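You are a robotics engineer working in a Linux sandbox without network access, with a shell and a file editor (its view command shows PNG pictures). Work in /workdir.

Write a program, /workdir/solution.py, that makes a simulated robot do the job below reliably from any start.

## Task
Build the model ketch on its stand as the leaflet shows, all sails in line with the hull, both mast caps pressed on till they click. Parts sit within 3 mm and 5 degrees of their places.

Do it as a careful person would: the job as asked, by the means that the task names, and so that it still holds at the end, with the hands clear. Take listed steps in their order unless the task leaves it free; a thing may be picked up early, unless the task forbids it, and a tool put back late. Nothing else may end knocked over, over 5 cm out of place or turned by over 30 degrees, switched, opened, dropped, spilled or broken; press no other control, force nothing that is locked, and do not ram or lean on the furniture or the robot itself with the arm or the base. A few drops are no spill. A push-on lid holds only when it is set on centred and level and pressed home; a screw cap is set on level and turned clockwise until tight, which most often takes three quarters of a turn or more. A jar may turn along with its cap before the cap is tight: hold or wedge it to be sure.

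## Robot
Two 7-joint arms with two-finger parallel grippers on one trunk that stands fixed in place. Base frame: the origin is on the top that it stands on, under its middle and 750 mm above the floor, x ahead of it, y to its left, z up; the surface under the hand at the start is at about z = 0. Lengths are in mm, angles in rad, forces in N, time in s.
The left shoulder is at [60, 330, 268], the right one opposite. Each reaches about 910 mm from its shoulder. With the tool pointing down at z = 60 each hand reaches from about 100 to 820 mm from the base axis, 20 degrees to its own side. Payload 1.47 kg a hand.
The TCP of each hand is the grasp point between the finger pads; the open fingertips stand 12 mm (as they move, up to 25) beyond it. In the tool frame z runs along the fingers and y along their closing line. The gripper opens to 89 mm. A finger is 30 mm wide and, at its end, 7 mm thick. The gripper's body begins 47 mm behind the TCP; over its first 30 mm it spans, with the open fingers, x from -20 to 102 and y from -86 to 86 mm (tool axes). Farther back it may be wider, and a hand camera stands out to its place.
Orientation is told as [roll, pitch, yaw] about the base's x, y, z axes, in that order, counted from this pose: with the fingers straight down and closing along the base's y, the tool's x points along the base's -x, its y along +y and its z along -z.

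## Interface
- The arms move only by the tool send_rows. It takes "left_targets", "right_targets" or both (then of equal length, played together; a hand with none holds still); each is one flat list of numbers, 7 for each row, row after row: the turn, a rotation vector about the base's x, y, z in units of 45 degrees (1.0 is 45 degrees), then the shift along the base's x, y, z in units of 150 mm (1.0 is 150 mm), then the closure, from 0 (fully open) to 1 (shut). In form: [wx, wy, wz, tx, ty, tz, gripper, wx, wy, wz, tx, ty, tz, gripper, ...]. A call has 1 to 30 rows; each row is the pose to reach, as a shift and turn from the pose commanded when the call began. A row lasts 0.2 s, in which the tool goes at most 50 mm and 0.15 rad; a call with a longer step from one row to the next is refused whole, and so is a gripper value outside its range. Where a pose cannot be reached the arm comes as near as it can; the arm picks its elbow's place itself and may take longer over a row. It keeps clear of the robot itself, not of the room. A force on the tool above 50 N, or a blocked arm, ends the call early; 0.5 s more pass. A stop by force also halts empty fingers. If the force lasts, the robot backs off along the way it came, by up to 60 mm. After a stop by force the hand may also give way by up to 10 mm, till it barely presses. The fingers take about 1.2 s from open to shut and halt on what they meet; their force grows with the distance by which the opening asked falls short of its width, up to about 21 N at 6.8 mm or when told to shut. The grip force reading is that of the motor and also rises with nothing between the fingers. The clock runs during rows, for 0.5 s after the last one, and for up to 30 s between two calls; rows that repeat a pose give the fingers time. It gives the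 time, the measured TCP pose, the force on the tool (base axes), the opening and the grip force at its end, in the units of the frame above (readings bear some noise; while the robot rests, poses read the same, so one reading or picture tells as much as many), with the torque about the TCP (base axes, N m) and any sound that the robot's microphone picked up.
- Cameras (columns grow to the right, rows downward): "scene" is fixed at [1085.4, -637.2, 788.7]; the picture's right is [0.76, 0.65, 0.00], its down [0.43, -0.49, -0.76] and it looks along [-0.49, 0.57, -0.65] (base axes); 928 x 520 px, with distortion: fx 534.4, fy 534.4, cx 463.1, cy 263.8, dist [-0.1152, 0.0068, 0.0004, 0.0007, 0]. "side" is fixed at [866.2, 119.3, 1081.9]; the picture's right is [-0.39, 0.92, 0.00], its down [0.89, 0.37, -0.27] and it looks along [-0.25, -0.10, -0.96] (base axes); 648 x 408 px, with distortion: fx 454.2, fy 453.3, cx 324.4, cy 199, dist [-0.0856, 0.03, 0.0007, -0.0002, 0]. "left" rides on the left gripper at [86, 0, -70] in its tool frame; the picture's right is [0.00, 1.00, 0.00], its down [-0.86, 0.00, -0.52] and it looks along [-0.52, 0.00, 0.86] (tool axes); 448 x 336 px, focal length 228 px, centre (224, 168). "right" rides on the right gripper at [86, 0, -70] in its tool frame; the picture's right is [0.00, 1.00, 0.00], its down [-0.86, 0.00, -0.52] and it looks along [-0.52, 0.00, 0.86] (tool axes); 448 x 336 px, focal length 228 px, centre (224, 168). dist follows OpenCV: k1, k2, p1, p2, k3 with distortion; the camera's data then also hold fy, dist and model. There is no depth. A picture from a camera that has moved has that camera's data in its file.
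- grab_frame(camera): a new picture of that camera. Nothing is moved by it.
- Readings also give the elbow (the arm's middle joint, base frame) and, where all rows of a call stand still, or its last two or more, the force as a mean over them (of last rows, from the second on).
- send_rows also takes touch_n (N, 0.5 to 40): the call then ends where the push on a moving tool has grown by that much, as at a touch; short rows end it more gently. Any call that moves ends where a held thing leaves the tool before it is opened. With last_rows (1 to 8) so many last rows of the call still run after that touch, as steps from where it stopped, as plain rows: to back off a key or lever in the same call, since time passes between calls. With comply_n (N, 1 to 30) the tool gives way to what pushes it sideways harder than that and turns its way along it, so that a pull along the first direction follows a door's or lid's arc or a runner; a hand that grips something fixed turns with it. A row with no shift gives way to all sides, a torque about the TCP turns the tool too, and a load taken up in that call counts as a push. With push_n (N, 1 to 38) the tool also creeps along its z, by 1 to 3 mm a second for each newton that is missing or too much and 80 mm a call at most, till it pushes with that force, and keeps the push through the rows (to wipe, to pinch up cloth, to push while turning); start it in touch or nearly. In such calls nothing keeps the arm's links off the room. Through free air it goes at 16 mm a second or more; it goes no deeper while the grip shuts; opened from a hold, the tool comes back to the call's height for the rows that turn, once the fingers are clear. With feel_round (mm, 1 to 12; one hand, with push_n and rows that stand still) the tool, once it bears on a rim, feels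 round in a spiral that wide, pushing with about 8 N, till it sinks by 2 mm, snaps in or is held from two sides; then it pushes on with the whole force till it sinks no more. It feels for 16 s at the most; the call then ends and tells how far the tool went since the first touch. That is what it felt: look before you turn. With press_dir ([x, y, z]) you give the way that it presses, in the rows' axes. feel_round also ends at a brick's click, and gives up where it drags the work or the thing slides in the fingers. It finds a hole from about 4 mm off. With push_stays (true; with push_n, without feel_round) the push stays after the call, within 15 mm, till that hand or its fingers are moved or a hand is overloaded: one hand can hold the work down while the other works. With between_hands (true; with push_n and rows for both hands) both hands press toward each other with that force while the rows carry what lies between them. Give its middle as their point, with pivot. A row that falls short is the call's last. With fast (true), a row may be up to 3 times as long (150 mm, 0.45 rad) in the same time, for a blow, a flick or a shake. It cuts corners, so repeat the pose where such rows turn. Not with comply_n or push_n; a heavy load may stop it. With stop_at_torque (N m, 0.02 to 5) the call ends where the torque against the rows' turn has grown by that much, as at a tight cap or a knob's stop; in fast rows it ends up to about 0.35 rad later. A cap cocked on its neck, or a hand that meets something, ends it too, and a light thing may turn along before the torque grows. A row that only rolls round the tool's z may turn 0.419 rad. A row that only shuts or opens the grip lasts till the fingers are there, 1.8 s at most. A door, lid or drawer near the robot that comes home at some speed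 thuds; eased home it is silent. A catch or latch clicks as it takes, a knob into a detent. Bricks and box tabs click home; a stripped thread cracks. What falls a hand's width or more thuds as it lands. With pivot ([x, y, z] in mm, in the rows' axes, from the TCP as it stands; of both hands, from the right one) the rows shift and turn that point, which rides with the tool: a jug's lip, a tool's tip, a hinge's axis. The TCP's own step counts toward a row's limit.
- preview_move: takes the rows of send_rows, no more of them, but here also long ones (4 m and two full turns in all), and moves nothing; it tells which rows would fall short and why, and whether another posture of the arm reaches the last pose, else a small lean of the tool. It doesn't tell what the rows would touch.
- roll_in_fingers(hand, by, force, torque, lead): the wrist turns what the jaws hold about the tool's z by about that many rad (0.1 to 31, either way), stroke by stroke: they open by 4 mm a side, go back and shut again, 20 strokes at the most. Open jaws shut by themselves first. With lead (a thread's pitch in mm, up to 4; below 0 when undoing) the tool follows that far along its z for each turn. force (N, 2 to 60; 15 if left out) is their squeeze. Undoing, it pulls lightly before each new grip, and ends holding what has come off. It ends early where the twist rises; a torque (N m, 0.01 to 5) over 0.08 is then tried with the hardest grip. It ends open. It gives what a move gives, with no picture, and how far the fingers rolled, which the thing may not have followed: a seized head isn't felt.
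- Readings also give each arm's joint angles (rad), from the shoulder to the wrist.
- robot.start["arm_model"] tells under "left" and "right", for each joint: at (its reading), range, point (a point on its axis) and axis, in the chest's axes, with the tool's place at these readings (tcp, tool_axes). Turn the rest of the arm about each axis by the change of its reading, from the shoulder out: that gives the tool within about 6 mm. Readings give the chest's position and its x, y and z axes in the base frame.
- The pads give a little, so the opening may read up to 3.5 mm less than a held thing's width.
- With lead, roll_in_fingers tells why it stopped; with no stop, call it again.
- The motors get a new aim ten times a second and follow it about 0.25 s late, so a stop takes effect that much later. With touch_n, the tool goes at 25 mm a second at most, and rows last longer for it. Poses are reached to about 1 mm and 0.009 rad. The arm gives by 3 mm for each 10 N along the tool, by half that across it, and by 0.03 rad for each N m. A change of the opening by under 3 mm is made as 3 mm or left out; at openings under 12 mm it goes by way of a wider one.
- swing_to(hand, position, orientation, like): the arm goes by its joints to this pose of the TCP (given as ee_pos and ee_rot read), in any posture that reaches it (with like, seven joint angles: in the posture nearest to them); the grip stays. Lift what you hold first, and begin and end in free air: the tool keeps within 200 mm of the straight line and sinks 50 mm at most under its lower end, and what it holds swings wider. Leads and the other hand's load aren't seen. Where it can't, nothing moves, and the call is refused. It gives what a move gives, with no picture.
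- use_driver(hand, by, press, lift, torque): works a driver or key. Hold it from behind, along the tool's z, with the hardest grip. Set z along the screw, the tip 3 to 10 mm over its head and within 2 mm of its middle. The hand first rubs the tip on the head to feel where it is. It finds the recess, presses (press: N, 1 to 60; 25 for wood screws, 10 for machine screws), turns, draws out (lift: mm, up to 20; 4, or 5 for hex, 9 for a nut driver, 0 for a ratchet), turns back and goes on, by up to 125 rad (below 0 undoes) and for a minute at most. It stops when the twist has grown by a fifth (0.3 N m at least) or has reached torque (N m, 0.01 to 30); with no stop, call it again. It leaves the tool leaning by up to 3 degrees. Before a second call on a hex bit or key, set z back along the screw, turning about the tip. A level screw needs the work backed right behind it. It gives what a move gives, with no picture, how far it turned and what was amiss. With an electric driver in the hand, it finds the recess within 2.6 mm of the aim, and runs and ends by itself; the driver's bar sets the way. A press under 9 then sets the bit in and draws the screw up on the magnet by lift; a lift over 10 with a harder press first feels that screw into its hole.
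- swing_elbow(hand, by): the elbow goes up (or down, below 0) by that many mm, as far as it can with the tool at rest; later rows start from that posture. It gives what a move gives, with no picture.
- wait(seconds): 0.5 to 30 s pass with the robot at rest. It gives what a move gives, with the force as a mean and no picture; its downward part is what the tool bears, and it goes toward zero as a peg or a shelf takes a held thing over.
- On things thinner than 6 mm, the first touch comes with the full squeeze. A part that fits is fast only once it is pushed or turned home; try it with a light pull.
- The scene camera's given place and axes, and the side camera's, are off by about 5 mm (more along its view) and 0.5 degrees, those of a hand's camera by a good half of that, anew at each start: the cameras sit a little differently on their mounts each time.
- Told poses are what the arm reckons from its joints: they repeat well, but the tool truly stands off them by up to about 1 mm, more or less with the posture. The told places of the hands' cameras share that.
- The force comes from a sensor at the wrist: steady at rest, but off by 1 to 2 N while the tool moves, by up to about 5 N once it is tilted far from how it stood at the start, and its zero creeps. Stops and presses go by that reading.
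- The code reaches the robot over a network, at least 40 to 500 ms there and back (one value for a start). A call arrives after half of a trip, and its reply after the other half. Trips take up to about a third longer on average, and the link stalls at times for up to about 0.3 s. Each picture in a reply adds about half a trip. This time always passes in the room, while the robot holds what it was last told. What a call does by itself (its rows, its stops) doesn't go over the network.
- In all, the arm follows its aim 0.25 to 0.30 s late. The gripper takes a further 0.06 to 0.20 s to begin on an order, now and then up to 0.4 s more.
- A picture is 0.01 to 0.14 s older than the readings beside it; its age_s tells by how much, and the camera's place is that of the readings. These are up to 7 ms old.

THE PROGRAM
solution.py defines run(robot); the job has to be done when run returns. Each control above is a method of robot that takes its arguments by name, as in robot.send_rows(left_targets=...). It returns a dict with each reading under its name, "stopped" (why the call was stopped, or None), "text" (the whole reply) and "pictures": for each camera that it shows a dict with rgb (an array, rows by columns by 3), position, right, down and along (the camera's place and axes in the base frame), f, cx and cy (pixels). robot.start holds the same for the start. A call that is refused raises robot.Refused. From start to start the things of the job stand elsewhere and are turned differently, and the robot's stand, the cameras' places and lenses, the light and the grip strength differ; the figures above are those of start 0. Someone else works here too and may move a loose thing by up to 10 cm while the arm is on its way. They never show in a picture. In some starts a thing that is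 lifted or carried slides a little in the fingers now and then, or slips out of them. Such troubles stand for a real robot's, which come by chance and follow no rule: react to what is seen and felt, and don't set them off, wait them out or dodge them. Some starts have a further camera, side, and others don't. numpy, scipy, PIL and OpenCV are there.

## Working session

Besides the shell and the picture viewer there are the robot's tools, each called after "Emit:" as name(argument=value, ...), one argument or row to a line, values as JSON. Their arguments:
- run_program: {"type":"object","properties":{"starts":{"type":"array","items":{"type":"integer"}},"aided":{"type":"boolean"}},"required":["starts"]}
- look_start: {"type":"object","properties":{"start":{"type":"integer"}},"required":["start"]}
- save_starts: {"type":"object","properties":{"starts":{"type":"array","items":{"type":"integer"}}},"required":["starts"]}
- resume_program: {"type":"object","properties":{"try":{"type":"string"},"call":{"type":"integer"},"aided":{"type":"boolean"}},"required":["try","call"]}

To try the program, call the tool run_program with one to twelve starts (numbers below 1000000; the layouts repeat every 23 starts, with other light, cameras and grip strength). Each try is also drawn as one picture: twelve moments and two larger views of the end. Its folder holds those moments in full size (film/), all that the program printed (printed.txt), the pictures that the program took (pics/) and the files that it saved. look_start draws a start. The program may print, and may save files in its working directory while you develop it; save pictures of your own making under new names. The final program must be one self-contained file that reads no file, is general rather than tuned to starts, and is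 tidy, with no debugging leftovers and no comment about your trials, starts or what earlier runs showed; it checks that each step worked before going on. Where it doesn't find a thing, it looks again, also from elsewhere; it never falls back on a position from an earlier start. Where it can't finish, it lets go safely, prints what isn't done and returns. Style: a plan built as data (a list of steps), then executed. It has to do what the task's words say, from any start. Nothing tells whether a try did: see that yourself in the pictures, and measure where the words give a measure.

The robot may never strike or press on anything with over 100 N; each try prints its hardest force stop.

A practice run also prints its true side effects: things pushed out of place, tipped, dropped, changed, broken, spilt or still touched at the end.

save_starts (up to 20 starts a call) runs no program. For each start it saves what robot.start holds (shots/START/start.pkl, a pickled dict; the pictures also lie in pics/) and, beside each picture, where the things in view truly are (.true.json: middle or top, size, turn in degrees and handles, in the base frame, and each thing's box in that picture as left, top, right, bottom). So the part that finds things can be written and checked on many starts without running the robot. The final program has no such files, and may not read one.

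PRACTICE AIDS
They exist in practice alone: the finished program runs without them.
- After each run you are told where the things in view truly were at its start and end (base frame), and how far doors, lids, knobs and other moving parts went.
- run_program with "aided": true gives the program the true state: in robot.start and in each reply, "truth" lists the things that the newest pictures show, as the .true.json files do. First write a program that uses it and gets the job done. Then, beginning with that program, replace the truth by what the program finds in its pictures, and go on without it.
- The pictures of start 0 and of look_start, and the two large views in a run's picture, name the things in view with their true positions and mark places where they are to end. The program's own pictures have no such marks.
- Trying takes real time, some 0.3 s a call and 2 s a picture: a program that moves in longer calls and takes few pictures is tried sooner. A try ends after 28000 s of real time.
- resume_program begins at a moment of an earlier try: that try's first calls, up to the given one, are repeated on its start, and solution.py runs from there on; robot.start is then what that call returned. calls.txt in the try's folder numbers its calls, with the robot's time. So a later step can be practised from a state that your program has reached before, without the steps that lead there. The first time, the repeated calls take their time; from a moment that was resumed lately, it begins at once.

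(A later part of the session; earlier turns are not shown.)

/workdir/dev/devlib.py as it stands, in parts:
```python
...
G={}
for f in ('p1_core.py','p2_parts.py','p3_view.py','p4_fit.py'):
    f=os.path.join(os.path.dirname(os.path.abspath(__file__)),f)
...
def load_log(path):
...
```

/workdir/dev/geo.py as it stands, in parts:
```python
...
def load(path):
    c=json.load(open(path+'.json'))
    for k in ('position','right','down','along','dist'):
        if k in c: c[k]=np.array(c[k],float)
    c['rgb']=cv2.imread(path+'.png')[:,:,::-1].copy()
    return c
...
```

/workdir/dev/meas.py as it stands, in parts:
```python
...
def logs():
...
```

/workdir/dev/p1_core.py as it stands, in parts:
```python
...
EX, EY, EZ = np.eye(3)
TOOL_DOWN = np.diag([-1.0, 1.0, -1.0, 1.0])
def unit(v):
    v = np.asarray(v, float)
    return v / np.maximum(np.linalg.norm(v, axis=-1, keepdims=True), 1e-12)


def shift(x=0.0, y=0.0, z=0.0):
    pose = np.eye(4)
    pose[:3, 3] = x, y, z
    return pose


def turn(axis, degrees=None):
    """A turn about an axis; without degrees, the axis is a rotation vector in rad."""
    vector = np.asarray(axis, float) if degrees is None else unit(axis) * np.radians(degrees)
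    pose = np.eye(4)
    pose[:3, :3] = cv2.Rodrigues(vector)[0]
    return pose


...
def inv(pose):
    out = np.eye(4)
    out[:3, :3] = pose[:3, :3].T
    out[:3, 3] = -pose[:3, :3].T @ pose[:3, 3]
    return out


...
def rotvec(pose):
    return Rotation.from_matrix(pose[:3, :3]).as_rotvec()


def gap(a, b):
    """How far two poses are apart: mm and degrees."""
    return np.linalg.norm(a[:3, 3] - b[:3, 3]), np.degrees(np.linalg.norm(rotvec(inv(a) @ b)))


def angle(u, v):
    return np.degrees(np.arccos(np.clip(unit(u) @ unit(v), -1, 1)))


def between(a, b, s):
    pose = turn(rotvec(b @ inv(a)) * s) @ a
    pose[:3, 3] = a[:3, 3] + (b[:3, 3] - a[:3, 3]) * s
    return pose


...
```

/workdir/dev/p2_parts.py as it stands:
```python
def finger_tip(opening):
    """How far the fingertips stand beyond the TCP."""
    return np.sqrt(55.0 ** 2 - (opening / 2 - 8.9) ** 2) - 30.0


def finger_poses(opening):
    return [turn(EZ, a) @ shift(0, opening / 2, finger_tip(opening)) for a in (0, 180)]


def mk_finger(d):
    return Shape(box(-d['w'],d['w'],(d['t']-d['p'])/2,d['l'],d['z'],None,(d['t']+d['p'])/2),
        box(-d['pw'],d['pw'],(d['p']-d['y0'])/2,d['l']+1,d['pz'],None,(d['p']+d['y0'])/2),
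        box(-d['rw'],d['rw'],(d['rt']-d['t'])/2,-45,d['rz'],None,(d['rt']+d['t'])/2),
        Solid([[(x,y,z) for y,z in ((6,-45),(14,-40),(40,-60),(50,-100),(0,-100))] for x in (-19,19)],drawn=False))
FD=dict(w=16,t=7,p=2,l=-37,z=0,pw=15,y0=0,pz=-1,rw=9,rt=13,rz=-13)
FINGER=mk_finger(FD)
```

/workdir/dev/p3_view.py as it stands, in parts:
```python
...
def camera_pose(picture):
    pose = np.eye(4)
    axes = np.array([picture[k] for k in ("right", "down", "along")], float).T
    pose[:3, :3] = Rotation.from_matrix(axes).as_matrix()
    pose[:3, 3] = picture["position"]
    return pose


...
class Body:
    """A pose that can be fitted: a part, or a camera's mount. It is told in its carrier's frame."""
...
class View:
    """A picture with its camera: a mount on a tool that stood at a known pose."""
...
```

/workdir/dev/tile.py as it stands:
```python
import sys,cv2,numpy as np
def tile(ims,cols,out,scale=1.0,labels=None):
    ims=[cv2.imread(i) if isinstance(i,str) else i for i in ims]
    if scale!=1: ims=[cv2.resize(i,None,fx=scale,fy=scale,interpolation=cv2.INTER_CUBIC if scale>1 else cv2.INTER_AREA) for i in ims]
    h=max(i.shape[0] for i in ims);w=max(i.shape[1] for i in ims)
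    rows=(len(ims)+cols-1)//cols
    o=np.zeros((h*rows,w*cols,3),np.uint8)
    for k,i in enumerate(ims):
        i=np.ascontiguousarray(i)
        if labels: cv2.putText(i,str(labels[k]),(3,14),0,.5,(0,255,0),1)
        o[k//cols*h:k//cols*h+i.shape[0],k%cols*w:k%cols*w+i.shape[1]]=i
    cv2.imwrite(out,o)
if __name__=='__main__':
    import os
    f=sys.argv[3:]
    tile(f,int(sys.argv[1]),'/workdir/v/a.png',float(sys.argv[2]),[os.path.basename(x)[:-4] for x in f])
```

```bash
cd /workdir && cat dev/meas.py && python3 -c "
import pickle
d=pickle.load(open('dev/dims.pkl','rb'))
for k,v in d.items(): print(k,{a:round(float(b),1) for a,b in v.items()})
" && cat dev/m7.py && ls shots shots/23/pics; python3 dev/tile.py 3 0.6 shots/9/pics/*scene.png shots/32/pics/*scene.png shots/55/pics/*scene.png shots/23/pics/*scene.png shots/28/pics/*scene.png shots/33/pics/*scene.png
```

```text
from devlib import *
def fitdims(terms,free,dims,blockers=(),reaches=(6,4,3,2,2,1.5),dsig=2.0,verbose=True):
    """dims: list of (builder, dict, [free keys], [bodies])"""
    bodies=list(free); first=[b.pose.copy() for b in bodies]
    piv=[apply(b.pose,b.shape.middle if b.shape else np.zeros(3)) for b in bodies]
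    keys=[(i,k) for i,(_,d,ks,_) in enumerate(dims) for k in ks]
    d0=np.array([dims[i][1][k] for i,k in keys],float)
    nb=6*len(bodies)
    spread=np.r_[np.concatenate([free[b] for b in bodies]+[[]]),np.full(len(keys),dsig)].astype(float).clip(1e-3)
    ch=np.zeros(len(spread))
    def sp(k,d): bodies[k].pose=about(piv[k],twist(d))@first[k]
    def setd():
        for (i,k),v in zip(keys,d0+ch[nb:]): dims[i][1][k]=float(v)
        for mk,d,ks,bs in dims:
            s=mk(d)
            for b in bs: b.shape=s
    setd()
    for reach in reaches:
        dc=[dims[i][0]({**dims[i][1],k:dims[i][1][k]+.01}).corners for i,k in keys]
        H=np.diag(spread**-2);g=ch/spread**2;tot=[]
        for v,b in terms:
            idx,px,n,l=v.edges(b,[] if b.name=='finger' else [*blockers,*fingers_of(v)])
            if not len(idx): continue
            off,tr=v.match(px,n,reach); tg=px+n*off[:,None]
            def miss(P): return ((v.pixels(apply(v.place(b),P))-tg)*n).sum(1)
            P=b.shape.points[idx]; r=miss(P); J=np.zeros((len(r),len(ch)))
            for k,bb in enumerate(bodies):
                if bb is b or bb is v.mount:
                    for j in range(6):
                        sp(k,ch[6*k:6*k+6]+.01*np.eye(6)[j]); J[:,6*k+j]=(miss(P)-r)/.01
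                    sp(k,ch[6*k:6*k+6])
            for j,(i,k) in enumerate(keys):
                if any(b is x for x in dims[i][3]):
                    e=b.shape.ends[idx];s=b.shape.share[idx]
                    J[:,nb+j]=(miss(dc[j][e[:,0]]*(1-s)+dc[j][e[:,1]]*s)-r)/.01
            w=.5*tr*np.minimum(l,4)/(1+(r/(.4*reach))**2)**2
            H+=J.T@(J*w[:,None]);g=g+J.T@(w*r);tot.append(np.abs(r[tr>.5]))
        ch-=np.linalg.solve(H,g)
        for k in range(len(bodies)): sp(k,ch[6*k:6*k+6])
        setd()
    sd=np.sqrt(np.diag(np.linalg.inv(H)))
    if verbose:
        print('median miss',np.median(np.concatenate(tot)).round(2))
        for k,b in enumerate(bodies): print(' ',b.name or 'mount',b.pose[:3,3],'head %.2f'%heading(b.pose),'ch',ch[6*k:6*k+6])
        print('  '+', '.join('%s=%.2f%s'%(k,dims[i][1][k],'?' if sd[nb+j]>.3 else '') for j,(i,k) in enumerate(keys)))
def mk_stand(d):
    s=[box(-d['L'],d['L'],d['W'],0,d['H'],'slate')]
    for x in (d['a'],d['b']):
        s+=[lathe(x,[(d['H'],d['r0']),(d['h1'],d['r1'])],'brass'),lathe(x,[(d['h1'],d['r2']),(d['h2'],d['r2']),(d['h3'],d['r3'])],'brass')]
    return Shape(*s)
SD=dict(L=102,W=38,H=13,a=-50,b=50,r0=9,h1=26,r1=7,r2=3.5,h2=35,h3=38,r3=1.5)
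SD.update(L=100,W=40,H=17,a=-45,b=45,r0=9.6,r1=7.7,h1=30,r2=3.4,h2=40.5,h3=42,r3=2.2)
def logs():
    out={}
    for n,path,pos in ((7,'../runs/006_start7/log.pkl',(499,-65)),(1,'../runs/005_start1/log.pkl',(549,-65))):
        L,V,M=load_log(path)
        f=f'mount{n}.pkl'
        if os.path.exists(f):
            for s,p in pickle.load(open(f,'rb')).items(): M[s].pose=p
        out[n]=(L,V,M)
    return out
def outline(d,pre,x0,x1,z,st=(0,.1,.2,.3,.4,.5,.6,.7,.8,.9)):
    xs=[x0+(x1-x0)*s for s in st]+[x1]
    ws=[d[f'{pre}{i}'] for i in range(len(st))]+[.4]
    from scipy.interpolate import CubicSpline
    X=np.linspace(x0,x1,21);W=CubicSpline(xs,ws)(X)
    return np.r_[np.c_[X,-W,np.full(21,z)],np.c_[X,W,np.full(21,z)][::-1]]
def boss(x,l,w,z0,h,c):
    return Solid([rectangle(x-l,x+l,-w,w,z0),rectangle(x-l,x+l,-w,w,z0+h-c),rectangle(x-l+c,x+l-c,-w+c,w-c,z0+h)],'teak')
def mk_blue(d):
    D=d['D']
    top=outline(d,'w',d['x0'],d['x1'],D); bot=top.copy(); bot[:,2]=0; bot[:,1]*=d['bs']; bot[:,0]=np.interp(top[:,0],[d['x0'],d['x1']],[d['bx0'],d['bx1']])
    s=[Solid([bot,top],'navy')]
    s+=[box(d['rx']-d['rl'],d['rx']+d['rl'],d['rw'],D,D+d['rh'],'brass'),mark(rectangle(d['rx']-d['ri'],d['rx']+d['ri'],-d['ri'],d['ri'],D+d['rh']))]
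    for k in 'mM':
        s+=[lathe(d[k+'x'],[(D,d['mr']),(D+d[k+'h'],d['mr'])],'brass'),mark(circle(d[k+'x'],0,D+d[k+'h'],d['mi']))]
    for k in 'cdh': s+=[box(d[k+'x']-d[k+'l'],d[k+'x']+d[k+'l'],d[k+'w'],D,D+d[k+'h'],'teak')]
    s+=[lathe(d['kx'],[(D,d['kr']),(D+d['kh'],d['kr'])],'teak')]
    for k in 'fst': s+=[box(d[k+'x']-d[k+'l'],d[k+'x']+d[k+'l'],d[k+'w'],D,D+d[k+'h'],'brass')]
    s+=[mark(rectangle(d['fx']-d['fil'],d['fx']+d['fil'],-d['fiw'],d['fiw'],D+d['fh']))]
    return Shape(*s)
BD=dict(D=24,x0=-161,x1=159,bs=.93,bx0=-150,bx1=145,rx=-149.5,rl=5.7,rw=5.7,rh=10,ri=4.5,mx=-102,Mx=43,mr=8,mh=21,Mh=22,mi=5.8,
  cx=-69,cl=15,cw=11.5,ch=5,dx=6.5,dl=12.5,dw=4.7,dh=4,hx=70,hl=7.3,hw=7.3,hh=4,kx=-35,kr=3,kh=8,fx=97.5,fl=10.5,fw=4.2,fh=13,fil=9.3,fiw=3,sx=112,sl=2,sw=6,sh=10,tx=133,tl=12,tw=6,th=12,
  **{f'w{i}':w for i,w in enumerate((16.5,21.5,25,27.3,28.6,29,28.5,26.3,21.5,12.8))})
def own_mounts(V,idx):
    out=[]
    for i in idx:
        import copy
        v=copy.copy(V[i]); v.mount=Body(V[i].mount.pose.copy()); out.append(v)
    return out
SL=[.4,.4,.4,.06,.06,.06]
def bar(a,b,r,half,col):
    a=np.array(a,float);b=np.array(b,float);n=unit(b-a)[::-1]*(1,-1)*r
    return plate([a-n,b-n,b+n,a+n],half,col)
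def mk_sail(d):
    return Shape(lathe(0,[(0,d['r']),(d['h'],d['r'])],'tan'),mark(circle(0,0,d['h'],d['ri'])),
      plate([(-6,d['z0']),(d['x1'],d['z1']),(d['x2'],d['z2']),(-6,d['z3'])],d['t'],'tan'))
def mk_top(d):
    return Shape(lathe(0,[(0,d['r']),(d['h'],d['r'])],'tan'),mark(circle(0,0,d['h'],d['ri'])),
      plate([(-6,d['z0']),(d['x1'],d['z1']),(-6,d['z3'])],d['t'],'tan'))
def mk_fore(d): return Shape(plate([(d['x0'],d['z0']),(d['x1'],d['z1']),(d['x2'],d['z2'])],d['t'],'tan'))
def mk_rud(d):
    return Shape(box(d['x0'],d['x1'],d['w'],d['z0'],d['z1'],'w'),box(d['x1'],d['x2'],d['tw'],d['tz0'],d['tz1'],'o'),
       plate([(d['bx0'],d['z0']),(d['bx1'],d['bz1']),(d['bx2'],d['bz2']),(d['bx3'],d['bz2']),(d['bx3'],d['z0'])],d['bt'],'r'))
def mk_mast(d): return Shape(lathe(0,[(0,d['r']),(d['h']-d['c'],d['r']),(d['h'],d['rt'])],'o'),mark(circle(0,0,d['h']-d['wl'],d['r']+.15)))
def mk_hold(d): return Shape(lathe(0,[(0,d['r']),(d['h'],d['r'])],'o'))
def mk_blk(d): return Shape(box(-d['l'],d['l'],d['w'],0,d['h'],'o'))
AX=turn(EY,90)
def mk_sprit(d): return Shape(box(0,d['a'],d['w'],-d['w'],d['w'],'o'),lathe(0,[(d['a'],d['r0']),(d['b'],d['r1'])],'o',pose=AX),lathe(0,[(d['b'],d['r1']),(d['c'],d['r2'])],'o',pose=AX))
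def mk_red(d):
    top=outline(d,'w',d['x0'],d['x1'],d['D']); bot=top.copy(); bot[:,2]=0; bot[:,1]*=.4; bot[:,0]=np.interp(top[:,0],[d['x0'],d['x1']],[-120,120])
    mid=top.copy(); mid[:,2]=d['D']-8; mid[:,1]*=.88; mid[:,0]*=.96
    return Shape(Solid([bot,mid,top],'red'),*[lathe(d[k],[(d['D'],d['r']),(d['D']+d['h'],d['r'])],'o') for k in 'ab'])
def mk_cabin(d): return Shape(box(-d['l'],d['l'],d['w'],0,d['h'],'w'),box(-d['L'],d['L'],d['W'],d['h'],d['H'],'r'),lathe(0,[(d['H'],d['r']),(d['p'],d['r'])],'b'))
def mk_hatch(d): return Shape(Solid([rectangle(-d['l'],d['l'],-d['l'],d['l'],0),rectangle(-d['l'],d['l'],-d['l'],d['l'],d['h']),rectangle(-d['L'],d['L'],-d['L'],d['L'],d['H'])],'g'))
def mk_cask(d): return Shape(lathe(0,[(0,d['r0']),(d['H']*.3,d['r1']),(d['H']*.7,d['r1']),(d['H'],d['r0'])],'b'))
def mk_buoy(d):
    return Shape(lathe(0,[(d['H']/2*(1-np.cos(a)),d['R']-d['H']/2*(1-np.sin(a))) for a in np.linspace(0,np.pi,7)],'o'),mark(circle(0,0,d['H']*.7,d['ri'])))
def mk_cap(d): return Shape(lathe(0,[(0,d['r']),(d['h'],d['r']),(d['h']+.5*(d['H']-d['h']),d['r1']),(d['h']+.85*(d['H']-d['h']),d['r2']),(d['H'],d['r3'])],'b'),mark(circle(0,0,0,d['ri'])[::-1]))
def lens(l,w,z,e):
    a=np.linspace(-1,1,13);W=w*(1-np.abs(a)**e)+.3
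    return np.r_[np.c_[a*l,-W,np.full(13,z)],np.c_[a*l,W,np.full(13,z)][::-1]]
def mk_dinghy(d): return Shape(Solid([lens(d['l0'],d['w0'],0,d['e']),lens(d['l1'],d['w1'],8,d['e']),lens(d['l2'],d['w2'],13,d['e']),lens(d['l3'],d['w3'],d['H'],d['e'])],'y'))
large {'r': 6.7, 'h': 93.6, 'ri': 4.3, 'z0': 12.4, 'x1': -127.6, 'z1': 15.1, 'x2': -89.9, 'z2': 132.0, 'z3': 93.2, 't': 2.3}
small {'r': 6.7, 'h': 79.4, 'ri': 4.1, 'z0': 9.6, 'x1': -83.5, 'z1': 12.7, 'x2': -56.3, 'z2': 107.7, 'z3': 80.2, 't': 0.1}
top {'r': 6.8, 'h': 63.0, 'ri': 4.2, 'z0': 3.3, 'x1': -84.1, 'z1': 41.0, 'z3': 62.1, 't': 1.6}
fore {'x0': -38.4, 'z0': 24.7, 'x1': -32.7, 'z1': 152.7, 'x2': 100.1, 'z2': 12.6, 't': 1.6}
rud {'x0': -27.5, 'x1': 7.9, 'w': 5.9, 'z0': 14.6, 'z1': 25.9, 'x2': 31.4, 'tw': 1.8, 'tz0': 21.4, 'tz1': 25.2, 'bx0': -22.6, 'bx1': -34.7, 'bz1': -24.4, 'bx2': -32.6, 'bz2': -41.3, 'bx3': -11.7, 'bt': 1.9}
long {'r': 3.8, 'h': 196.3, 'c': 3.6, 'rt': 1.7, 'wl': 24.3}
short {'r': 3.8, 'h': 120.8, 'c': 4.2, 'rt': 1.4, 'wl': 24.5}
h1 {'r': 12.8, 'h': 24.0}
h2 {'r': 13.0, 'h': 23.7}
post {'l': 7.9, 'w': 7.4, 'h': 62.0}
fblk {'l': 13.3, 'w': 7.4, 'h': 16.0}
sprit {'a': 61.1, 'w': 4.1, 'r0': 3.8, 'b': 79.1, 'r1': 3.0, 'c': 94.4, 'r2': 2.5}
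red {'D': 25.4, 'x0': -147.5, 'x1': 148.9, 'a': -75.5, 'b': 61.4, 'r': 3.8, 'h': 8.6, 'w0': 11.7, 'w1': 17.9, 'w2': 22.1, 'w3': 24.9, 'w4': 26.4, 'w5': 26.8, 'w6': 26.4, 'w7': 24.2, 'w8': 19.6, 'w9': 11.6}
cabin {'l': 18.2, 'w': 15.4, 'h': 19.2, 'L': 19.1, 'W': 15.5, 'H': 19.2, 'r': 3.2, 'p': 27.3}
hatch {'l': 10.9, 'h': 11.8, 'L': 9.8, 'H': 14.0}
cask {'r0': 7.5, 'r1': 7.7, 'H': 19.8}
buoy {'R': 11.9, 'H': 8.9, 'ri': 4.0}
cap {'r': 7.0, 'h': 13.1, 'H': 18.4, 'r1': 6.0, 'r2': 4.0, 'r3': 2.4, 'ri': 5.8}
dinghy {'l0': 26.4, 'w0': 11.2, 'l1': 26.0, 'w1': 10.9, 'l2': 22.9, 'w2': 8.2, 'l3': 20.5, 'w3': 0.4, 'H': 17.9, 'e': 2.2}
from meas import *
dd=pickle.load(open('dims.pkl','rb'))
D=logs();L7,V7,M7=D[7];L1,V1,M1=D[1]
L,V,M=load_log('../runs/007_start7/log.pkl')
for s,p in pickle.load(open('mount7.pkl','rb')).items(): M[s].pose=p
d=dict(dd['red'],b=54.3,a=-75.7)
r7=Body(shift(698,-433,11)@turn(EZ,-105),mk_red(d),'r7');r1=Body(shift(726,-333,11)@turn(EZ,89),mk_red(d),'r1')
v7=own_mounts(V7,(19,20,21,24,25,26,22))+own_mounts(V,(2,3));v1=own_mounts(V1,(32,33,34,35,36,37,45,46))
t=[(v,r7) for v in v7]+[(v,r1) for v in v1];P=[3,3,.01,.3,.3,2]
fitdims(t,{r7:P,r1:P},[],reaches=(8,6,4))
fitdims(t,{r7:P,r1:P,**{v.mount:SL for v in v7+v1}},[(mk_red,d,[k for k in d if k!='x0'],[r7,r1])],reaches=(4,3,3,2,2,1.5),verbose=False)
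print(r7.pose[:3,3],r1.pose[:3,3],{k:round(x,1) for k,x in d.items()})
# swivel
for LL in (L7,L1,L):
  out=[]
  for e in LL[::3]:
    q=np.array(e['q']); s=1 if e['side']=='right' else -1
    R=turn(EZ,np.degrees(s*q[0]))@turn(EY,np.degrees(q[1]))@turn(EZ,np.degrees(s*q[2]))
    E=apply(R,[52.5,0,293]); W=E+apply(R@turn(EY,np.degrees(q[3])),[-77.5,0,342.6])
    w=unit(W);up=unit(EZ-w*w[2]);lat=np.cross(up,w)
    out.append('%s%d/%d'%(e['side'][0],np.degrees(np.arctan2(E@lat,E@up)),np.linalg.norm(W)))
  print(' '.join(out))
# leaflet vs board in scene pictures
import json
ims=[]
for s in (0,3,5,6,10,17):
    st=pickle.load(open(f'../shots/{s}/start.pkl','rb'));p=st['pictures']['scene'];v=View(p,Body(camera_pose(p)))
    m=[t for t in json.load(open(f'../shots/{s}/pics/000_scene.true.json'))['things'] if t['name']=='long mast'][0]['centre']
    B=shift(m[0]+25,m[1]-395,0)@turn(EZ,90)
    ims.append(ortho(v,B,-600,700,-260,440,.47,100))
tile(ims,3,'../v/a.png')
shots:
0
1
10
11
12
14
15
16
17
18
19
2
20
21
22
23
24
28
29
3
32
33
4
5
55
6
7
8
9

shots/23/pics:
000_left.json
000_left.png
000_left.true.json
000_right.json
000_right.png
000_right.true.json
000_scene.json
000_scene.png
000_scene.true.json
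000_side.json
000_side.png
000_side.true.json
```

View /workdir/v/a.png

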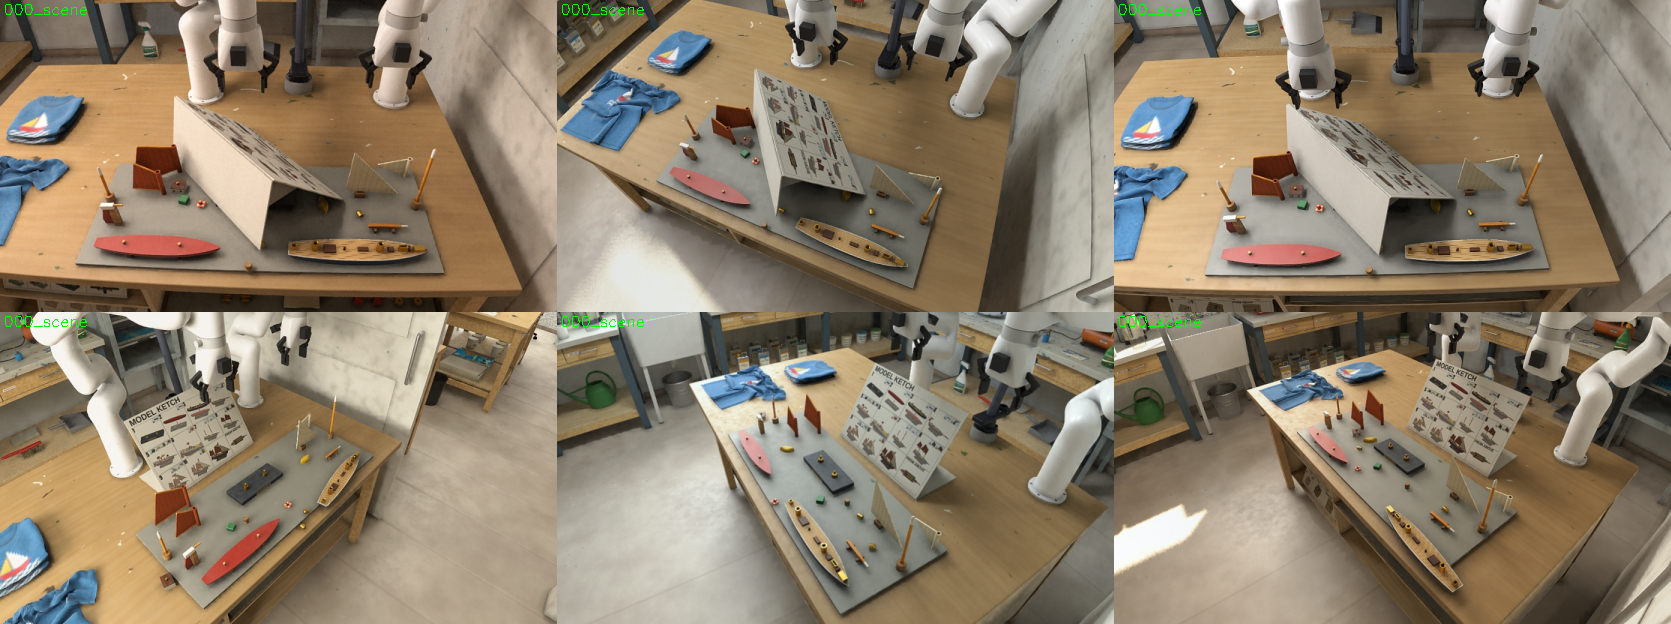

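```bash
cd /workdir && python3 - <<'E'
import json,glob,pickle
def T(s):
    d={}
    for f in glob.glob(f'shots/{s}/pics/*.true.json'):
        for t in json.load(open(f))['things']: d[t['name']]=t
    return d
for a,b in ((0,23),(1,24),(5,28),(6,29),(10,33)):
    A,B=T(a),T(b)
    print(a,b,{k[:6]:[round(x-y) for x,y in zip(B[k]['centre'],A[k]['centre'])] for k in A if k in B and 'centre' in A[k]})
    for s in (a,b):
        st=pickle.load(open(f'shots/{s}/start.pkl','rb'));print('   ',st['left_ee_pos'],st['right_ee_pos'],st['chest position'],list(st['pictures']))
print(json.dumps(T(7),indent=0)[:1500].replace('\n',' '))
print(st.keys()); print(st['arm_model']['right'])
E
```

```text
0 23 {'red lo': [0, 0, 0], 'blue u': [0, 0, 0], 'rudder': [0, 0, 0], 'bowspr': [0, 0, 0], 'deck c': [0, 0, 0], 'lifebu': [0, 0, 0], 'water ': [0, 0, 0], 'dinghy': [0, 0, 0], 'fore h': [0, 0, 0], 'long m': [0, 0, 0], 'short ': [0, 0, 0], 'large ': [0, 0, 0], 'topsai': [0, 0, 0], 'small ': [0, 0, 0], 'foresa': [0, 0, 0], 'mast c': [0, 0, 0]}
    [389.3, 250.0, 321.6] [425.5, -181.2, 277.6] [0.1, 0.1, 268.1] ['scene', 'right', 'left', 'side']
    [389.7, 249.9, 347.0] [381.1, -90.8, 337.5] [0.0, -0.2, 268.1] ['scene', 'right', 'left', 'side']
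1 24 {'red lo': [0, 0, 0], 'blue u': [0, 0, 0], 'rudder': [0, 0, 0], 'bowspr': [0, 0, 0], 'deck c': [0, 0, 0], 'lifebu': [0, 0, 0], 'water ': [0, 0, 0], 'dinghy': [0, 0, 0], 'fore h': [0, 0, 0], 'long m': [0, 0, 0], 'short ': [0, 0, 0], 'large ': [0, 0, 0], 'topsai': [0, 0, 0], 'small ': [0, 0, 0], 'foresa': [0, 0, 0], 'mast c': [0, 0, 0]}
    [422.5, 188.6, 284.7] [364.3, -145.3, 315.7] [0.1, -0.1, 267.9] ['scene', 'right', 'left', 'side']
    [396.3, 239.5, 280.4] [373.2, -118.6, 323.6] [0.0, 0.1, 268.1] ['scene', 'right', 'left', 'side']
5 28 {'red lo': [0, 0, 0], 'blue u': [0, 0, 0], 'rudder': [0, 0, 0], 'bowspr': [0, 0, 0], 'deck c': [0, 0, 0], 'lifebu': [0, 0, 0], 'water ': [0, 0, 0], 'dinghy': [0, 0, 0], 'fore h': [0, 0, 0], 'long m': [0, 0, 0], 'short ': [0, 0, 0], 'large ': [0, 0, 0], 'topsai': [0, 0, 0], 'small ': [0, 0, 0], 'foresa': [0, 0, 0], 'mast c': [0, 0, 0]}
    [415.6, 203.9, 316.7] [445.3, -126.0, 290.7] [-0.0, 0.2, 268.1] ['scene', 'right', 'left', 'side']
    [336.5, 199.4, 356.0] [373.6, -116.0, 375.4] [-0.2, 0.1, 267.9] ['scene', 'right', 'left', 'side']
6 29 {'red lo': [0, 0, 0], 'blue u': [0, 0, 0], 'rudder': [0, 0, 0], 'bowspr': [0, 0, 0], 'deck c': [0, 0, 0], 'lifebu': [0, 0, 0], 'water ': [0, 0, 0], 'dinghy': [0, 0, 0], 'fore h': [0, 0, 0], 'long m': [0, 0, 0], 'short ': [0, 0, 0], 'large ': [0, 0, 0], 'topsai': [0, 0, 0], 'small ': [0, 0, 0], 'foresa': [0, 0, 0], 'mast c': [0, 0, 0]}
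    [370.8, 127.3, 330.1] [371.4, -122.0, 373.8] [0.2, 0.0, 268.0] ['scene', 'right', 'left', 'side']
    [358.1, 157.5, 326.4] [407.5, -219.3, 272.7] [-0.1, 0.3, 267.9] ['scene', 'right', 'left', 'side']
10 33 {'red lo': [0, 0, 0], 'blue u': [0, 0, 0], 'rudder': [0, 0, 0], 'bowspr': [0, 0, 0], 'deck c': [0, 0, 0], 'lifebu': [0, 0, 0], 'water ': [0, 0, 0], 'dinghy': [0, 0, 0], 'fore h': [0, 0, 0], 'long m': [0, 0, 0], 'short ': [0, 0, 0], 'large ': [0, 0, 0], 'topsai': [0, 0, 0], 'small ': [0, 0, 0], 'foresa': [0, 0, 0], 'mast c': [0, 0, 0]}
    [381.0, 262.9, 309.7] [400.0, -542.2, 329.2] [0.1, 0.0, 267.9] ['scene', 'right', 'left', 'side']
    [379.0, 264.7, 341.8] [376.6, -108.4, 362.2] [-0.1, 0.0, 268.0] ['scene', 'right', 'left', 'side']
{ "red lower hull": { "name": "red lower hull", "centre": [ 699.0, -433.0, 28.0 ], "size": [ 295.0, 54.0, 34.0 ], "yaw": -105.0, "tilt": 0, "foot_top_z": [ 11.0, 45.0 ], "box": [ 0, 231, 36, 250 ] }, "blue upper hull": { "name": "blue upper hull", "centre": [ 675.0, 180.0, 34.0 ], "size": [ 321.0, 58.0, 46.0 ], "yaw": 90.0, "tilt": 0, "foot_top_z": [ 11.0, 57.0 ], "box": [ 148, 217, 277, 241 ] }, "rudder": { "name": "rudder", "centre": [ 600.0, -402.0, 49.0 ], "size": [ 66.0, 12.0, 68.0 ], "yaw": 90.0, "tilt": 3, "foot_top_z": [ 13.0, 84.0 ] }, "bowsprit": { "name": "bowsprit", "centre": [ 600.0, 259.0, 25.0 ], "size": [ 8.0, 8.0, 95.0 ], "yaw": -85.0, "tilt": 90, "foot_top_z": [ 21.0, 29.0 ], "box": [ 226, 204, 267, 209 ] }, "deck cabin": { "name": "deck cabin", "centre": [ 587.0, -507.0, 15.0 ], "size": [ 37.0, 31.0, 29.0 ], "yaw": 172.0, "tilt": 0, "foot_top_z": [ 0.0, 29.0 ] }, "lifebuoy": { "name": "lifebuoy", "centre": [ 717.0, -172.0, 15.0 ], "size": [ 24.0, 23.0, 8.0 ], "yaw": 50.0, "tilt": 0, "foot_top_z": [ 11.0, 19.0 ], "box":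 [ 77, 233, 86, 240 ] }, "water cask": { "name": "water cask", "centre": [ 705.0, -68.0, 21.0 ], "size": [ 16.0, 16.0, 20.0 ], "yaw": 180.0, "tilt": 0, "foot_top_z": [ 11.0, 31.0 ] }, "dinghy": { "name": "dinghy", "centre": [ 558.0, 165.0, 19.0 ], "size": [ 54.0, 24.0, 16.0 ], "yaw": 107.0, "tilt": 0, "foot_top_z": [ 11.0, 27.0 ], "box": [ 195, 184, 204, 195 ] }, "fore hatch": { "name": "fore hatch", "centre": [ 540.0, 277.0, 18.0 ], "size": [
dict_keys(['stopped', 'text', 'time', 'left_ee_pos', 'left_ee_rot', 'left_ft_force', 'left_torque', 'left_opening', 'left_grip_force', 'left_joint angles', 'left_elbow', 'right_ee_pos', 'right_ee_rot', 'right_ft_force', 'right_torque', 'right_opening', 'right_grip_force', 'right_joint angles', 'right_elbow', 'chest position', 'chest axes', 'pictures', 'arm_model'])
{'at': [0.98384, -0.32219, -0.30508, 1.96611, -0.09547, 1.4844, -2.4398], 'range': [[-3.05433, 3.05433], [-2.02458, 2.05949], [-3.05433, 3.05433], [-0.05236, 3.15905], [-3.05433, 3.05433], [-1.65806, 3.10669], [-3.05433, 3.05433]], 'point': [[60.0, -330.0, 0.0], [60.0, -330.0, 0.0], [8.6, -407.3, 278.0], [48.1, -376.4, 293.8], [318.5, -157.5, 341.0], [318.5, -157.5, 341.0], [376.5, -108.4, 244.0]], 'axis': [[0.0, 0.0, 1.0], [-0.8326, 0.5539, 0.0], [-0.1754, -0.2637, 0.9485], [-0.6363, 0.7655, 0.0951], [0.7608, 0.6432, -0.0866], [-0.6456, 0.7637, 0.0001], [-0.0003, -0.0001, -1.0]], 'slides': [False, False, False, False, False, False, False], 'tcp': [376.5, -108.5, 94.2], 'tool_axes': [[-1.0, 0.0001, 0.0003], [0.0001, 1.0, -0.0001], [-0.0003, -0.0001, -1.0]]}
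```

```bash
cd /workdir/dev
python3 - <<'E'
from meas import *
D=logs();L7,V7,M7=D[7]
print([(i,e['tag']) for i,e in enumerate(L7)])
L1,V1,M1=D[1]
print([(i,e['tag']) for i,e in enumerate(L1)])
L,V,M=load_log('../runs/007_start7/log.pkl')
print([(i,e['tag']) for i,e in enumerate(L)])
E
cat e4.py | head -30; ls ../runs ../runs/007_start7; tail -5 ../runs/007_start7/printed.txt
```

```text
[(0, 'stand'), (1, 'stand'), (2, 'stand'), (3, 'stand'), (4, 'stand'), (5, 'stand'), (6, 'stand'), (7, 'stand'), (8, 'fing'), (9, 'fing'), (10, 'fing'), (11, 'fing'), (12, 'fing'), (13, 'fing'), (14, 'R'), (15, 'R'), (16, 'R'), (17, 'R'), (18, 'R'), (19, 'R'), (20, 'R'), (21, 'R'), (22, 'R'), (23, 'R'), (24, 'R'), (25, 'R'), (26, 'R'), (27, 'R'), (28, 'stand'), (29, 'stand'), (30, 'stand'), (31, 'stand'), (32, 'stand'), (33, 'stand'), (34, 'stand'), (35, 'stand'), (36, 'fing'), (37, 'fing'), (38, 'fing'), (39, 'fing'), (40, 'fing'), (41, 'fing'), (42, 'L'), (43, 'L'), (44, 'L'), (45, 'L'), (46, 'L'), (47, 'L'), (48, 'L'), (49, 'L'), (50, 'L'), (51, 'L'), (52, 'L'), (53, 'L'), (54, 'L'), (55, 'L')]
[(0, 'blue'), (1, 'blue'), (2, 'blue'), (3, 'blue'), (4, 'blue'), (5, 'blue'), (6, 'blue'), (7, 'blue'), (8, 'blue'), (9, 'blue'), (10, 'blue'), (11, 'blue'), (12, 'blue'), (13, 'blue'), (14, 'blue'), (15, 'blue'), (16, 'blue'), (17, 'blue'), (18, 'blue'), (19, 'blue'), (20, 'sprit'), (21, 'sprit'), (22, 'sprit'), (23, 'hatch'), (24, 'hatch'), (25, 'hatch'), (26, 'stand'), (27, 'stand'), (28, 'stand'), (29, 'stand'), (30, 'stand'), (31, 'stand'), (32, 'red'), (33, 'red'), (34, 'red'), (35, 'red'), (36, 'red'), (37, 'red'), (38, 'red'), (39, 'red'), (40, 'red'), (41, 'dinghy'), (42, 'dinghy'), (43, 'dinghy'), (44, 'cabin'), (45, 'cabin'), (46, 'cabin')]
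[(0, 'shut'), (1, 'shut'), (2, 'red hull pre'), (3, 'red hull grip'), (4, 'red hull lift'), (5, 'red hull'), (6, 'red hull'), (7, 'red hull after'), (8, 'rudder pre'), (9, 'rudder grip'), (10, 'rudder lift'), (11, 'rudder'), (12, 'rudder'), (13, 'rudder after'), (14, 'cabin pre'), (15, 'cabin grip'), (16, 'cabin lift'), (17, 'cabin'), (18, 'cabin'), (19, 'cabin after'), (20, 'blue hull pre'), (21, 'blue hull grip'), (22, 'blue hull lift'), (23, 'blue hull'), (24, 'blue hull'), (25, 'blue hull after'), (26, 'dinghy pre'), (27, 'dinghy grip'), (28, 'dinghy lift'), (29, 'dinghy'), (30, 'dinghy'), (31, 'dinghy after'), (32, 'foresail pre'), (33, 'foresail grip'), (34, 'foresail lift'), (35, 'foresail'), (36, 'foresail'), (37, 'foresail after')]
LOG=[]
def run(robot):
    L=Arm(robot,'left');A=Arm(robot,'right')
    def snap(a,tag,o=None):
        g=robot.grab_frame(camera=a.side)
        LOG.append(dict(tag=tag,side=a.side,cam=g['pictures'][a.side],p=a.p.copy(),R=a.R.copy(),q=a.r[a.side+'_joint angles'],open=a.r[a.side+'_opening'],other=None if o is None else (o.p.copy(),o.R.copy(),o.r[o.side+'_opening'])))
        pickle.dump(LOG,open('log.pkl','wb'))
    def say(a,t): print(t,a.r['stopped'],a.p,a.r[a.side+'_ft_force'],a.r[a.side+'_opening'],a.r[a.side+'_grip_force'],a.r['time'])
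    L.go([400,330,330]);
    for a,y,yaw in ((A,-170,-90),(L,60,90)):
        a.go([570,y,200],Rz(yaw),1); a.go([570,y,45]); snap(a,'shut')
        r=a.go([570,y,25],touch_n=3,step=3); say(a,'touch')
        if a is A: print(r['text'])
        r=robot.wait(seconds=1); a.sync(r); say(a,'wait')
        a.rows([(a.p,a.R,1)]*2); say(a,'still')
        a.go(a.p+[0,0,1]); say(a,'up1');a.go(a.p+[0,0,1]); say(a,'up2')
        a.go([570,y,200],g=0); a.go([430,330*np.sign(y),330])
    def show(a,o,tag,xyz,yaw,w,depth):
        s=1 if a is A else -1
        a.go([*a.p[:2],300]); a.go([xyz[0],xyz[1],230],Rz(yaw),1-(w+22)/89); a.go(xyz); snap(a,tag+' pre')
        a.rows([(a.p,a.R,1)]); say(a,tag); snap(a,tag+' grip'); p0=a.p.copy();R0_=a.R.copy()
        a.go(a.p+[0,0,30],step=10); a.go([*a.p[:2],230]); snap(a,tag+' lift')
        a.go([500,-40-s*80,300],Rz(-90*s)); a.go([500,-40,300],Rx(70*s)@Rz(-90*s))
        t=a.p+a.R@np.array([0,0,-depth])
        for pitch,d in ((0,150),(35,150)):
            R=Rx(-75*s)@Ry(pitch)
            o.go([430,330*s,330],R); o.go(o.camat(t,R,d+(60 if 'hull' in tag else 0)),R); snap(o,tag,a)
        o.go([430,330*s,330]); o.go([430,330*s,330],Rz(0)); snap(a,tag+' after')
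        a.go([500,-40-s*80,300],Rz(-90*s)); a.go([p0[0],p0[1],230],R0_); a.go(p0+[0,0,30]); a.go(p0,touch_n=5,step=5); say(a,'down')
        a.rows([(a.p,a.R,1-(w+22)/89)]); a.go([*a.p[:2],230]); a.go([430,-330*s,330])
../runs:
003_start0
004_start0
005_start1
006_start7
007_start7

../runs/007_start7:
calls.txt
film
film.png
log.pkl
pics
printed.txt
solution.py
down None [674.4 180.6  39.2] [-0.2, 0.7, -1.6] 57.5 27.4 210.9
dinghy None [558.6 164.7  38.5] [0.0, 0.6, -0.1] 23.5 28.2 222.4
down None [559.3 165.5  39. ] [0.3, 0.6, 0.4] 23.5 27.8 250.6
foresail None [489.4 200.2 124.9] [-0.1, 0.6, 0.2] 2.7 24.8 260.5
down None [489.2 200.3 124.9] [1.4, 0.0, 0.1] 2.7 24.7 293.3
```

```bash
cd /workdir/dev && cat > p5_arm.py <<'E'


# ---------------------------------------------------------------- the arms

UPPER_ARM, FOREARM, FOREARM_KINK, WRIST_OFFSET, HAND_LENGTH = 297.7, 351.3, np.radians(12.75), 76.0, 246.8
FULL_OPENING = 88.8


def dot(u, v):
    return (u * v).sum(-1, keepdims=True)


class Posture:
    """How an arm with its elbow up stands at tool poses (one, or an array of them)."""

    def __init__(self, shoulder, poses):
        axis = poses[..., :3, 2]
        self.shoulder = shoulder
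        self.hub = poses[..., :3, 3] - HAND_LENGTH * axis
        forearm = unit(self.hub - shoulder) * (1, 1, 0)
        for _ in range(6):
            out = unit(forearm - axis * dot(forearm, axis))
            self.wrist = self.hub - WRIST_OFFSET * out
            ahead = unit(self.wrist - shoulder)
            span = dot(self.wrist - shoulder, ahead)
            up = unit(EZ - ahead * ahead[..., 2:])
            along = (UPPER_ARM ** 2 - FOREARM ** 2 + span ** 2) / (2 * span)
            self.elbow = shoulder + ahead * along + up * np.sqrt((UPPER_ARM ** 2 - along ** 2).clip(0))
            chord = unit(self.wrist - self.elbow)
            forearm = chord * np.cos(FOREARM_KINK) + unit(chord * dot(up, chord) - up) * np.sin(FOREARM_KINK)
        self.span = span[..., 0]
        self.bend = np.degrees(np.arccos(dot(forearm, axis).clip(-1, 1)))[..., 0]
        x = poses[..., :3, 0]
        self.wind = np.degrees(np.arctan2(dot(np.cross(out, x), axis), dot(out, x)))[..., 0]
        self.roll = np.degrees(np.arccos(dot(unit(np.cross(forearm, axis)), np.cross(up, ahead)).clip(-1, 1)))[..., 0]

    @property
    def possible(self):
        return (self.span < 636) & (self.span > 230) & (self.bend > 15) & (self.bend < 165) & (self.roll < 100)

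    @property
    def strain(self):
        """A cost that grows toward the arm's limits, and is infinite beyond them."""
        cost = ((self.span - 590).clip(0) / 25) ** 2 + ((np.abs(self.wind) - 125).clip(0) / 20) ** 2
        cost += ((40 - self.bend).clip(0) / 15) ** 2 + (self.roll / 60) ** 2
        return np.where(self.possible & (np.abs(self.wind) < 162), cost, np.inf)


class Arm:
    """One arm with its gripper and its camera."""

    def __init__(self, robot, side):
        self.robot, self.side = robot, side
        joint = robot.start["arm_model"][side]["point"][0]
        self.shoulder = np.asarray(robot.start["chest position"]) + joint
        self.read(robot.start)
        self.closure = max(0.0, 1 - self.opening / FULL_OPENING)
        self.told_mount = inv(self.pose) @ camera_pose(robot.start["pictures"][side])
        self.mount = Body(self.told_mount.copy())
        self.held = None

    def read(self, reply):
        def reading(name):
            return np.asarray(reply[f"{self.side}_{name}"], float)

        self.pose = shift(*reading("ee_pos"))
        self.pose[:3, :3] = Rotation.from_euler("xyz", reading("ee_rot")).as_matrix()
        self.pose = self.pose @ TOOL_DOWN
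        self.opening, self.force = float(reading("opening")), reading("ft_force")
        self.wind = np.degrees(reading("joint angles")[6]) * (1 if self.side == "right" else -1)
        self.elbow, self.reply = reading("elbow"), reply

    def send(self, poses, **options):
        """Plays up to 30 poses as rows. Tells why they were stopped, if they were."""
        rows = [[*rotvec(pose @ inv(self.pose)) * 4 / np.pi, *(pose - self.pose)[:3, 3] / 150, self.closure]
                for pose in poses]
        self.read(self.robot.send_rows(**{f"{self.side}_targets": np.ravel(rows).tolist()}, **options))
        return self.reply["stopped"]

    def follow(self, waypoints, step=40.0, **options):
        """Goes through poses on straight lines."""
        poses, last = [], self.pose
        for pose in waypoints:
            distance, degrees = gap(last, pose)
            count = int(max(distance / step, degrees / 7.5)) + 1
            poses += [between(last, pose, (k + 1) / count) for k in range(count)]
            last = pose
        for first in range(0, len(poses), 30):
            stopped = self.send(poses[first:first + 30], **options)
            if stopped:
                return stopped
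        return None

    def grip(self, opening):
        self.closure = float(np.clip(1 - opening / FULL_OPENING, 0, 1))
        self.send([self.pose])

    def look(self):
        picture = self.robot.grab_frame(camera=self.side)["pictures"][self.side]
        return View(picture, self.mount, camera_pose(picture) @ inv(self.told_mount), self.side, self.opening)
E
cat > e5.py <<'E'

import pickle
LOG=[]
def run(robot):
    arms={s:Arm(robot,s) for s in ('left','right')}
    m=[t for t in robot.start['truth'] if t['name']=='long mast'][0]['centre']
    B=np.array([round((m[0]+25)/50)*50,round((m[1]-395)/50)*50,11.])
    S=B+(-50,-15,10)
    def snap(a,tag,o=None):
        g=robot.grab_frame(camera=a.side)
        LOG.append(dict(tag=tag,side=a.side,cam=g['pictures'][a.side],p=a.pose[:3,3].copy(),R=(a.pose@TOOL_DOWN)[:3,:3],q=a.reply[a.side+'_joint angles'],open=a.opening,B=B,other=None if o is None else (o.pose.copy(),o.opening,o.reply[o.side+'_joint angles'],o.elbow)))
        pickle.dump(LOG,open('log.pkl','wb'))
    def camat(a,t,R,d):
        T=R@TOOL_DOWN; c=T@a.told_mount
        T[:3,3]=t-c[:3,2]*d-c[:3,3]; return T
    def go(a,*P):
        s=a.follow(P)
        po=Posture(a.shoulder,a.pose)
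        print(a.side,s,gap(a.pose,P[-1])[0].round(1),'wind %.0f/%.0f bend %.0f/%.0f roll %.0f/%.0f'%(po.wind,a.wind,po.bend,np.degrees(a.reply[a.side+'_joint angles'][5]),po.roll,np.degrees(a.reply[a.side+'_joint angles'][4])),(po.elbow-a.elbow).round())
    def home(a):
        s=1 if a.side=='left' else -1
        return shift(430,s*380,330)@turn(EZ,s*90)@TOOL_DOWN
    for a in arms.values():
        s=1 if a.side=='left' else -1
        go(a,shift(*a.pose[:2,3],340)@TOOL_DOWN,home(a))
    for a in arms.values():
        s=1 if a.side=='left' else -1
        for yaw,tilt,d,w in ((90,0,170,88.8),(90,0,260,50),(90,-30,170,20),(30,0,190,88.8),(135,-15,200,0),(180,0,170,60),(270,0,170,88.8),(270,-30,230,30),(180,0,260,88.8),(90,0,300,88.8)):
            a.closure=1-w/88.8
            T=camat(a,S,turn(EZ,s*yaw)@turn(EY,-tilt),d)
            go(a,T); a.send([a.pose]*2); snap(a,'stand')
        go(a,home(a))
    if EXTRA:
        L,R=arms['left'],arms['right']
        for a,t,yaws in ((L,B+(50,305,10),(90,180)),(R,B+(125,-230,0),(-90,)),(R,B+(50,-350,30),(-90,-180)),(L,B+(-60,255,10),(180,))):
            s=1 if a.side=='left' else -1
            for yaw in yaws:
                T=camat(a,t,turn(EZ,yaw)@turn(EY,-10),330); go(a,T)
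                T=camat(a,t,turn(EZ,yaw)@turn(EY,-10),270); go(a,T); snap(a,'holder')
            go(a,shift(*a.pose[:2,3],330)@turn(EZ,s*90)@TOOL_DOWN,home(a))
        for k,yaw in enumerate((-90,-180)):
            R.closure=0; go(R,shift(480,-150,260)@turn(EZ,yaw)@TOOL_DOWN)
            go(L,camat(L,np.array([480,-150,370.]),turn(EX,-60)@turn(EZ,90),330))
            snap(L,'hand',R)
            R.grip(0); snap(L,'hand',R)
        go(L,camat(L,np.array([330,-200,420.]),turn(EX,-60)@turn(EZ,90),450));snap(L,'hand',R)
E
cat > mk.sh <<'E'
#!/bin/bash
cd /workdir/dev; cat "$@" > ../solution.py; python3 -m py_compile ../solution.py
E
chmod +x mk.sh; echo "EXTRA=True" > x.py; ./mk.sh p1_core.py p2_parts.py p3_view.py p4_fit.py p5_arm.py e5.py x.py; sed -i "s/'p4_fit.py')/'p4_fit.py','p5_arm.py')/" devlib.py; python3 -c "
from devlib import *
for t in (0,10,30):print((turn(EZ,90)@turn(EY,t)@TOOL_DOWN)[:3,:3]@[-.516,0,.856])"
```

```text
[ 0.    0.52 -0.86]
[ 0.    0.36 -0.93]
[ 0.    0.02 -1.  ]
```

```bash
cd /workdir/dev && python3 - <<'E'
s=open('e5.py').read()
s=s.replace("        for k,yaw in enumerate((-90,-180)):","        go(L,shift(430,380,330)@turn(EZ,180)@TOOL_DOWN,shift(430,380,330)@turn(EZ,270)@TOOL_DOWN)\n        for k,yaw in enumerate((-90,-180)):")
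s=s.replace("turn(EX,-60)@turn(EZ,90),330","turn(EX,-60)@turn(EZ,270),330").replace("turn(EX,-60)@turn(EZ,90),450","turn(EX,-60)@turn(EZ,270),450")
open('e5.py','w').write(s)
E
./mk.sh p1_core.py p2_parts.py p3_view.py p4_fit.py p5_arm.py e5.py x.py
```

```text
(no output)
```

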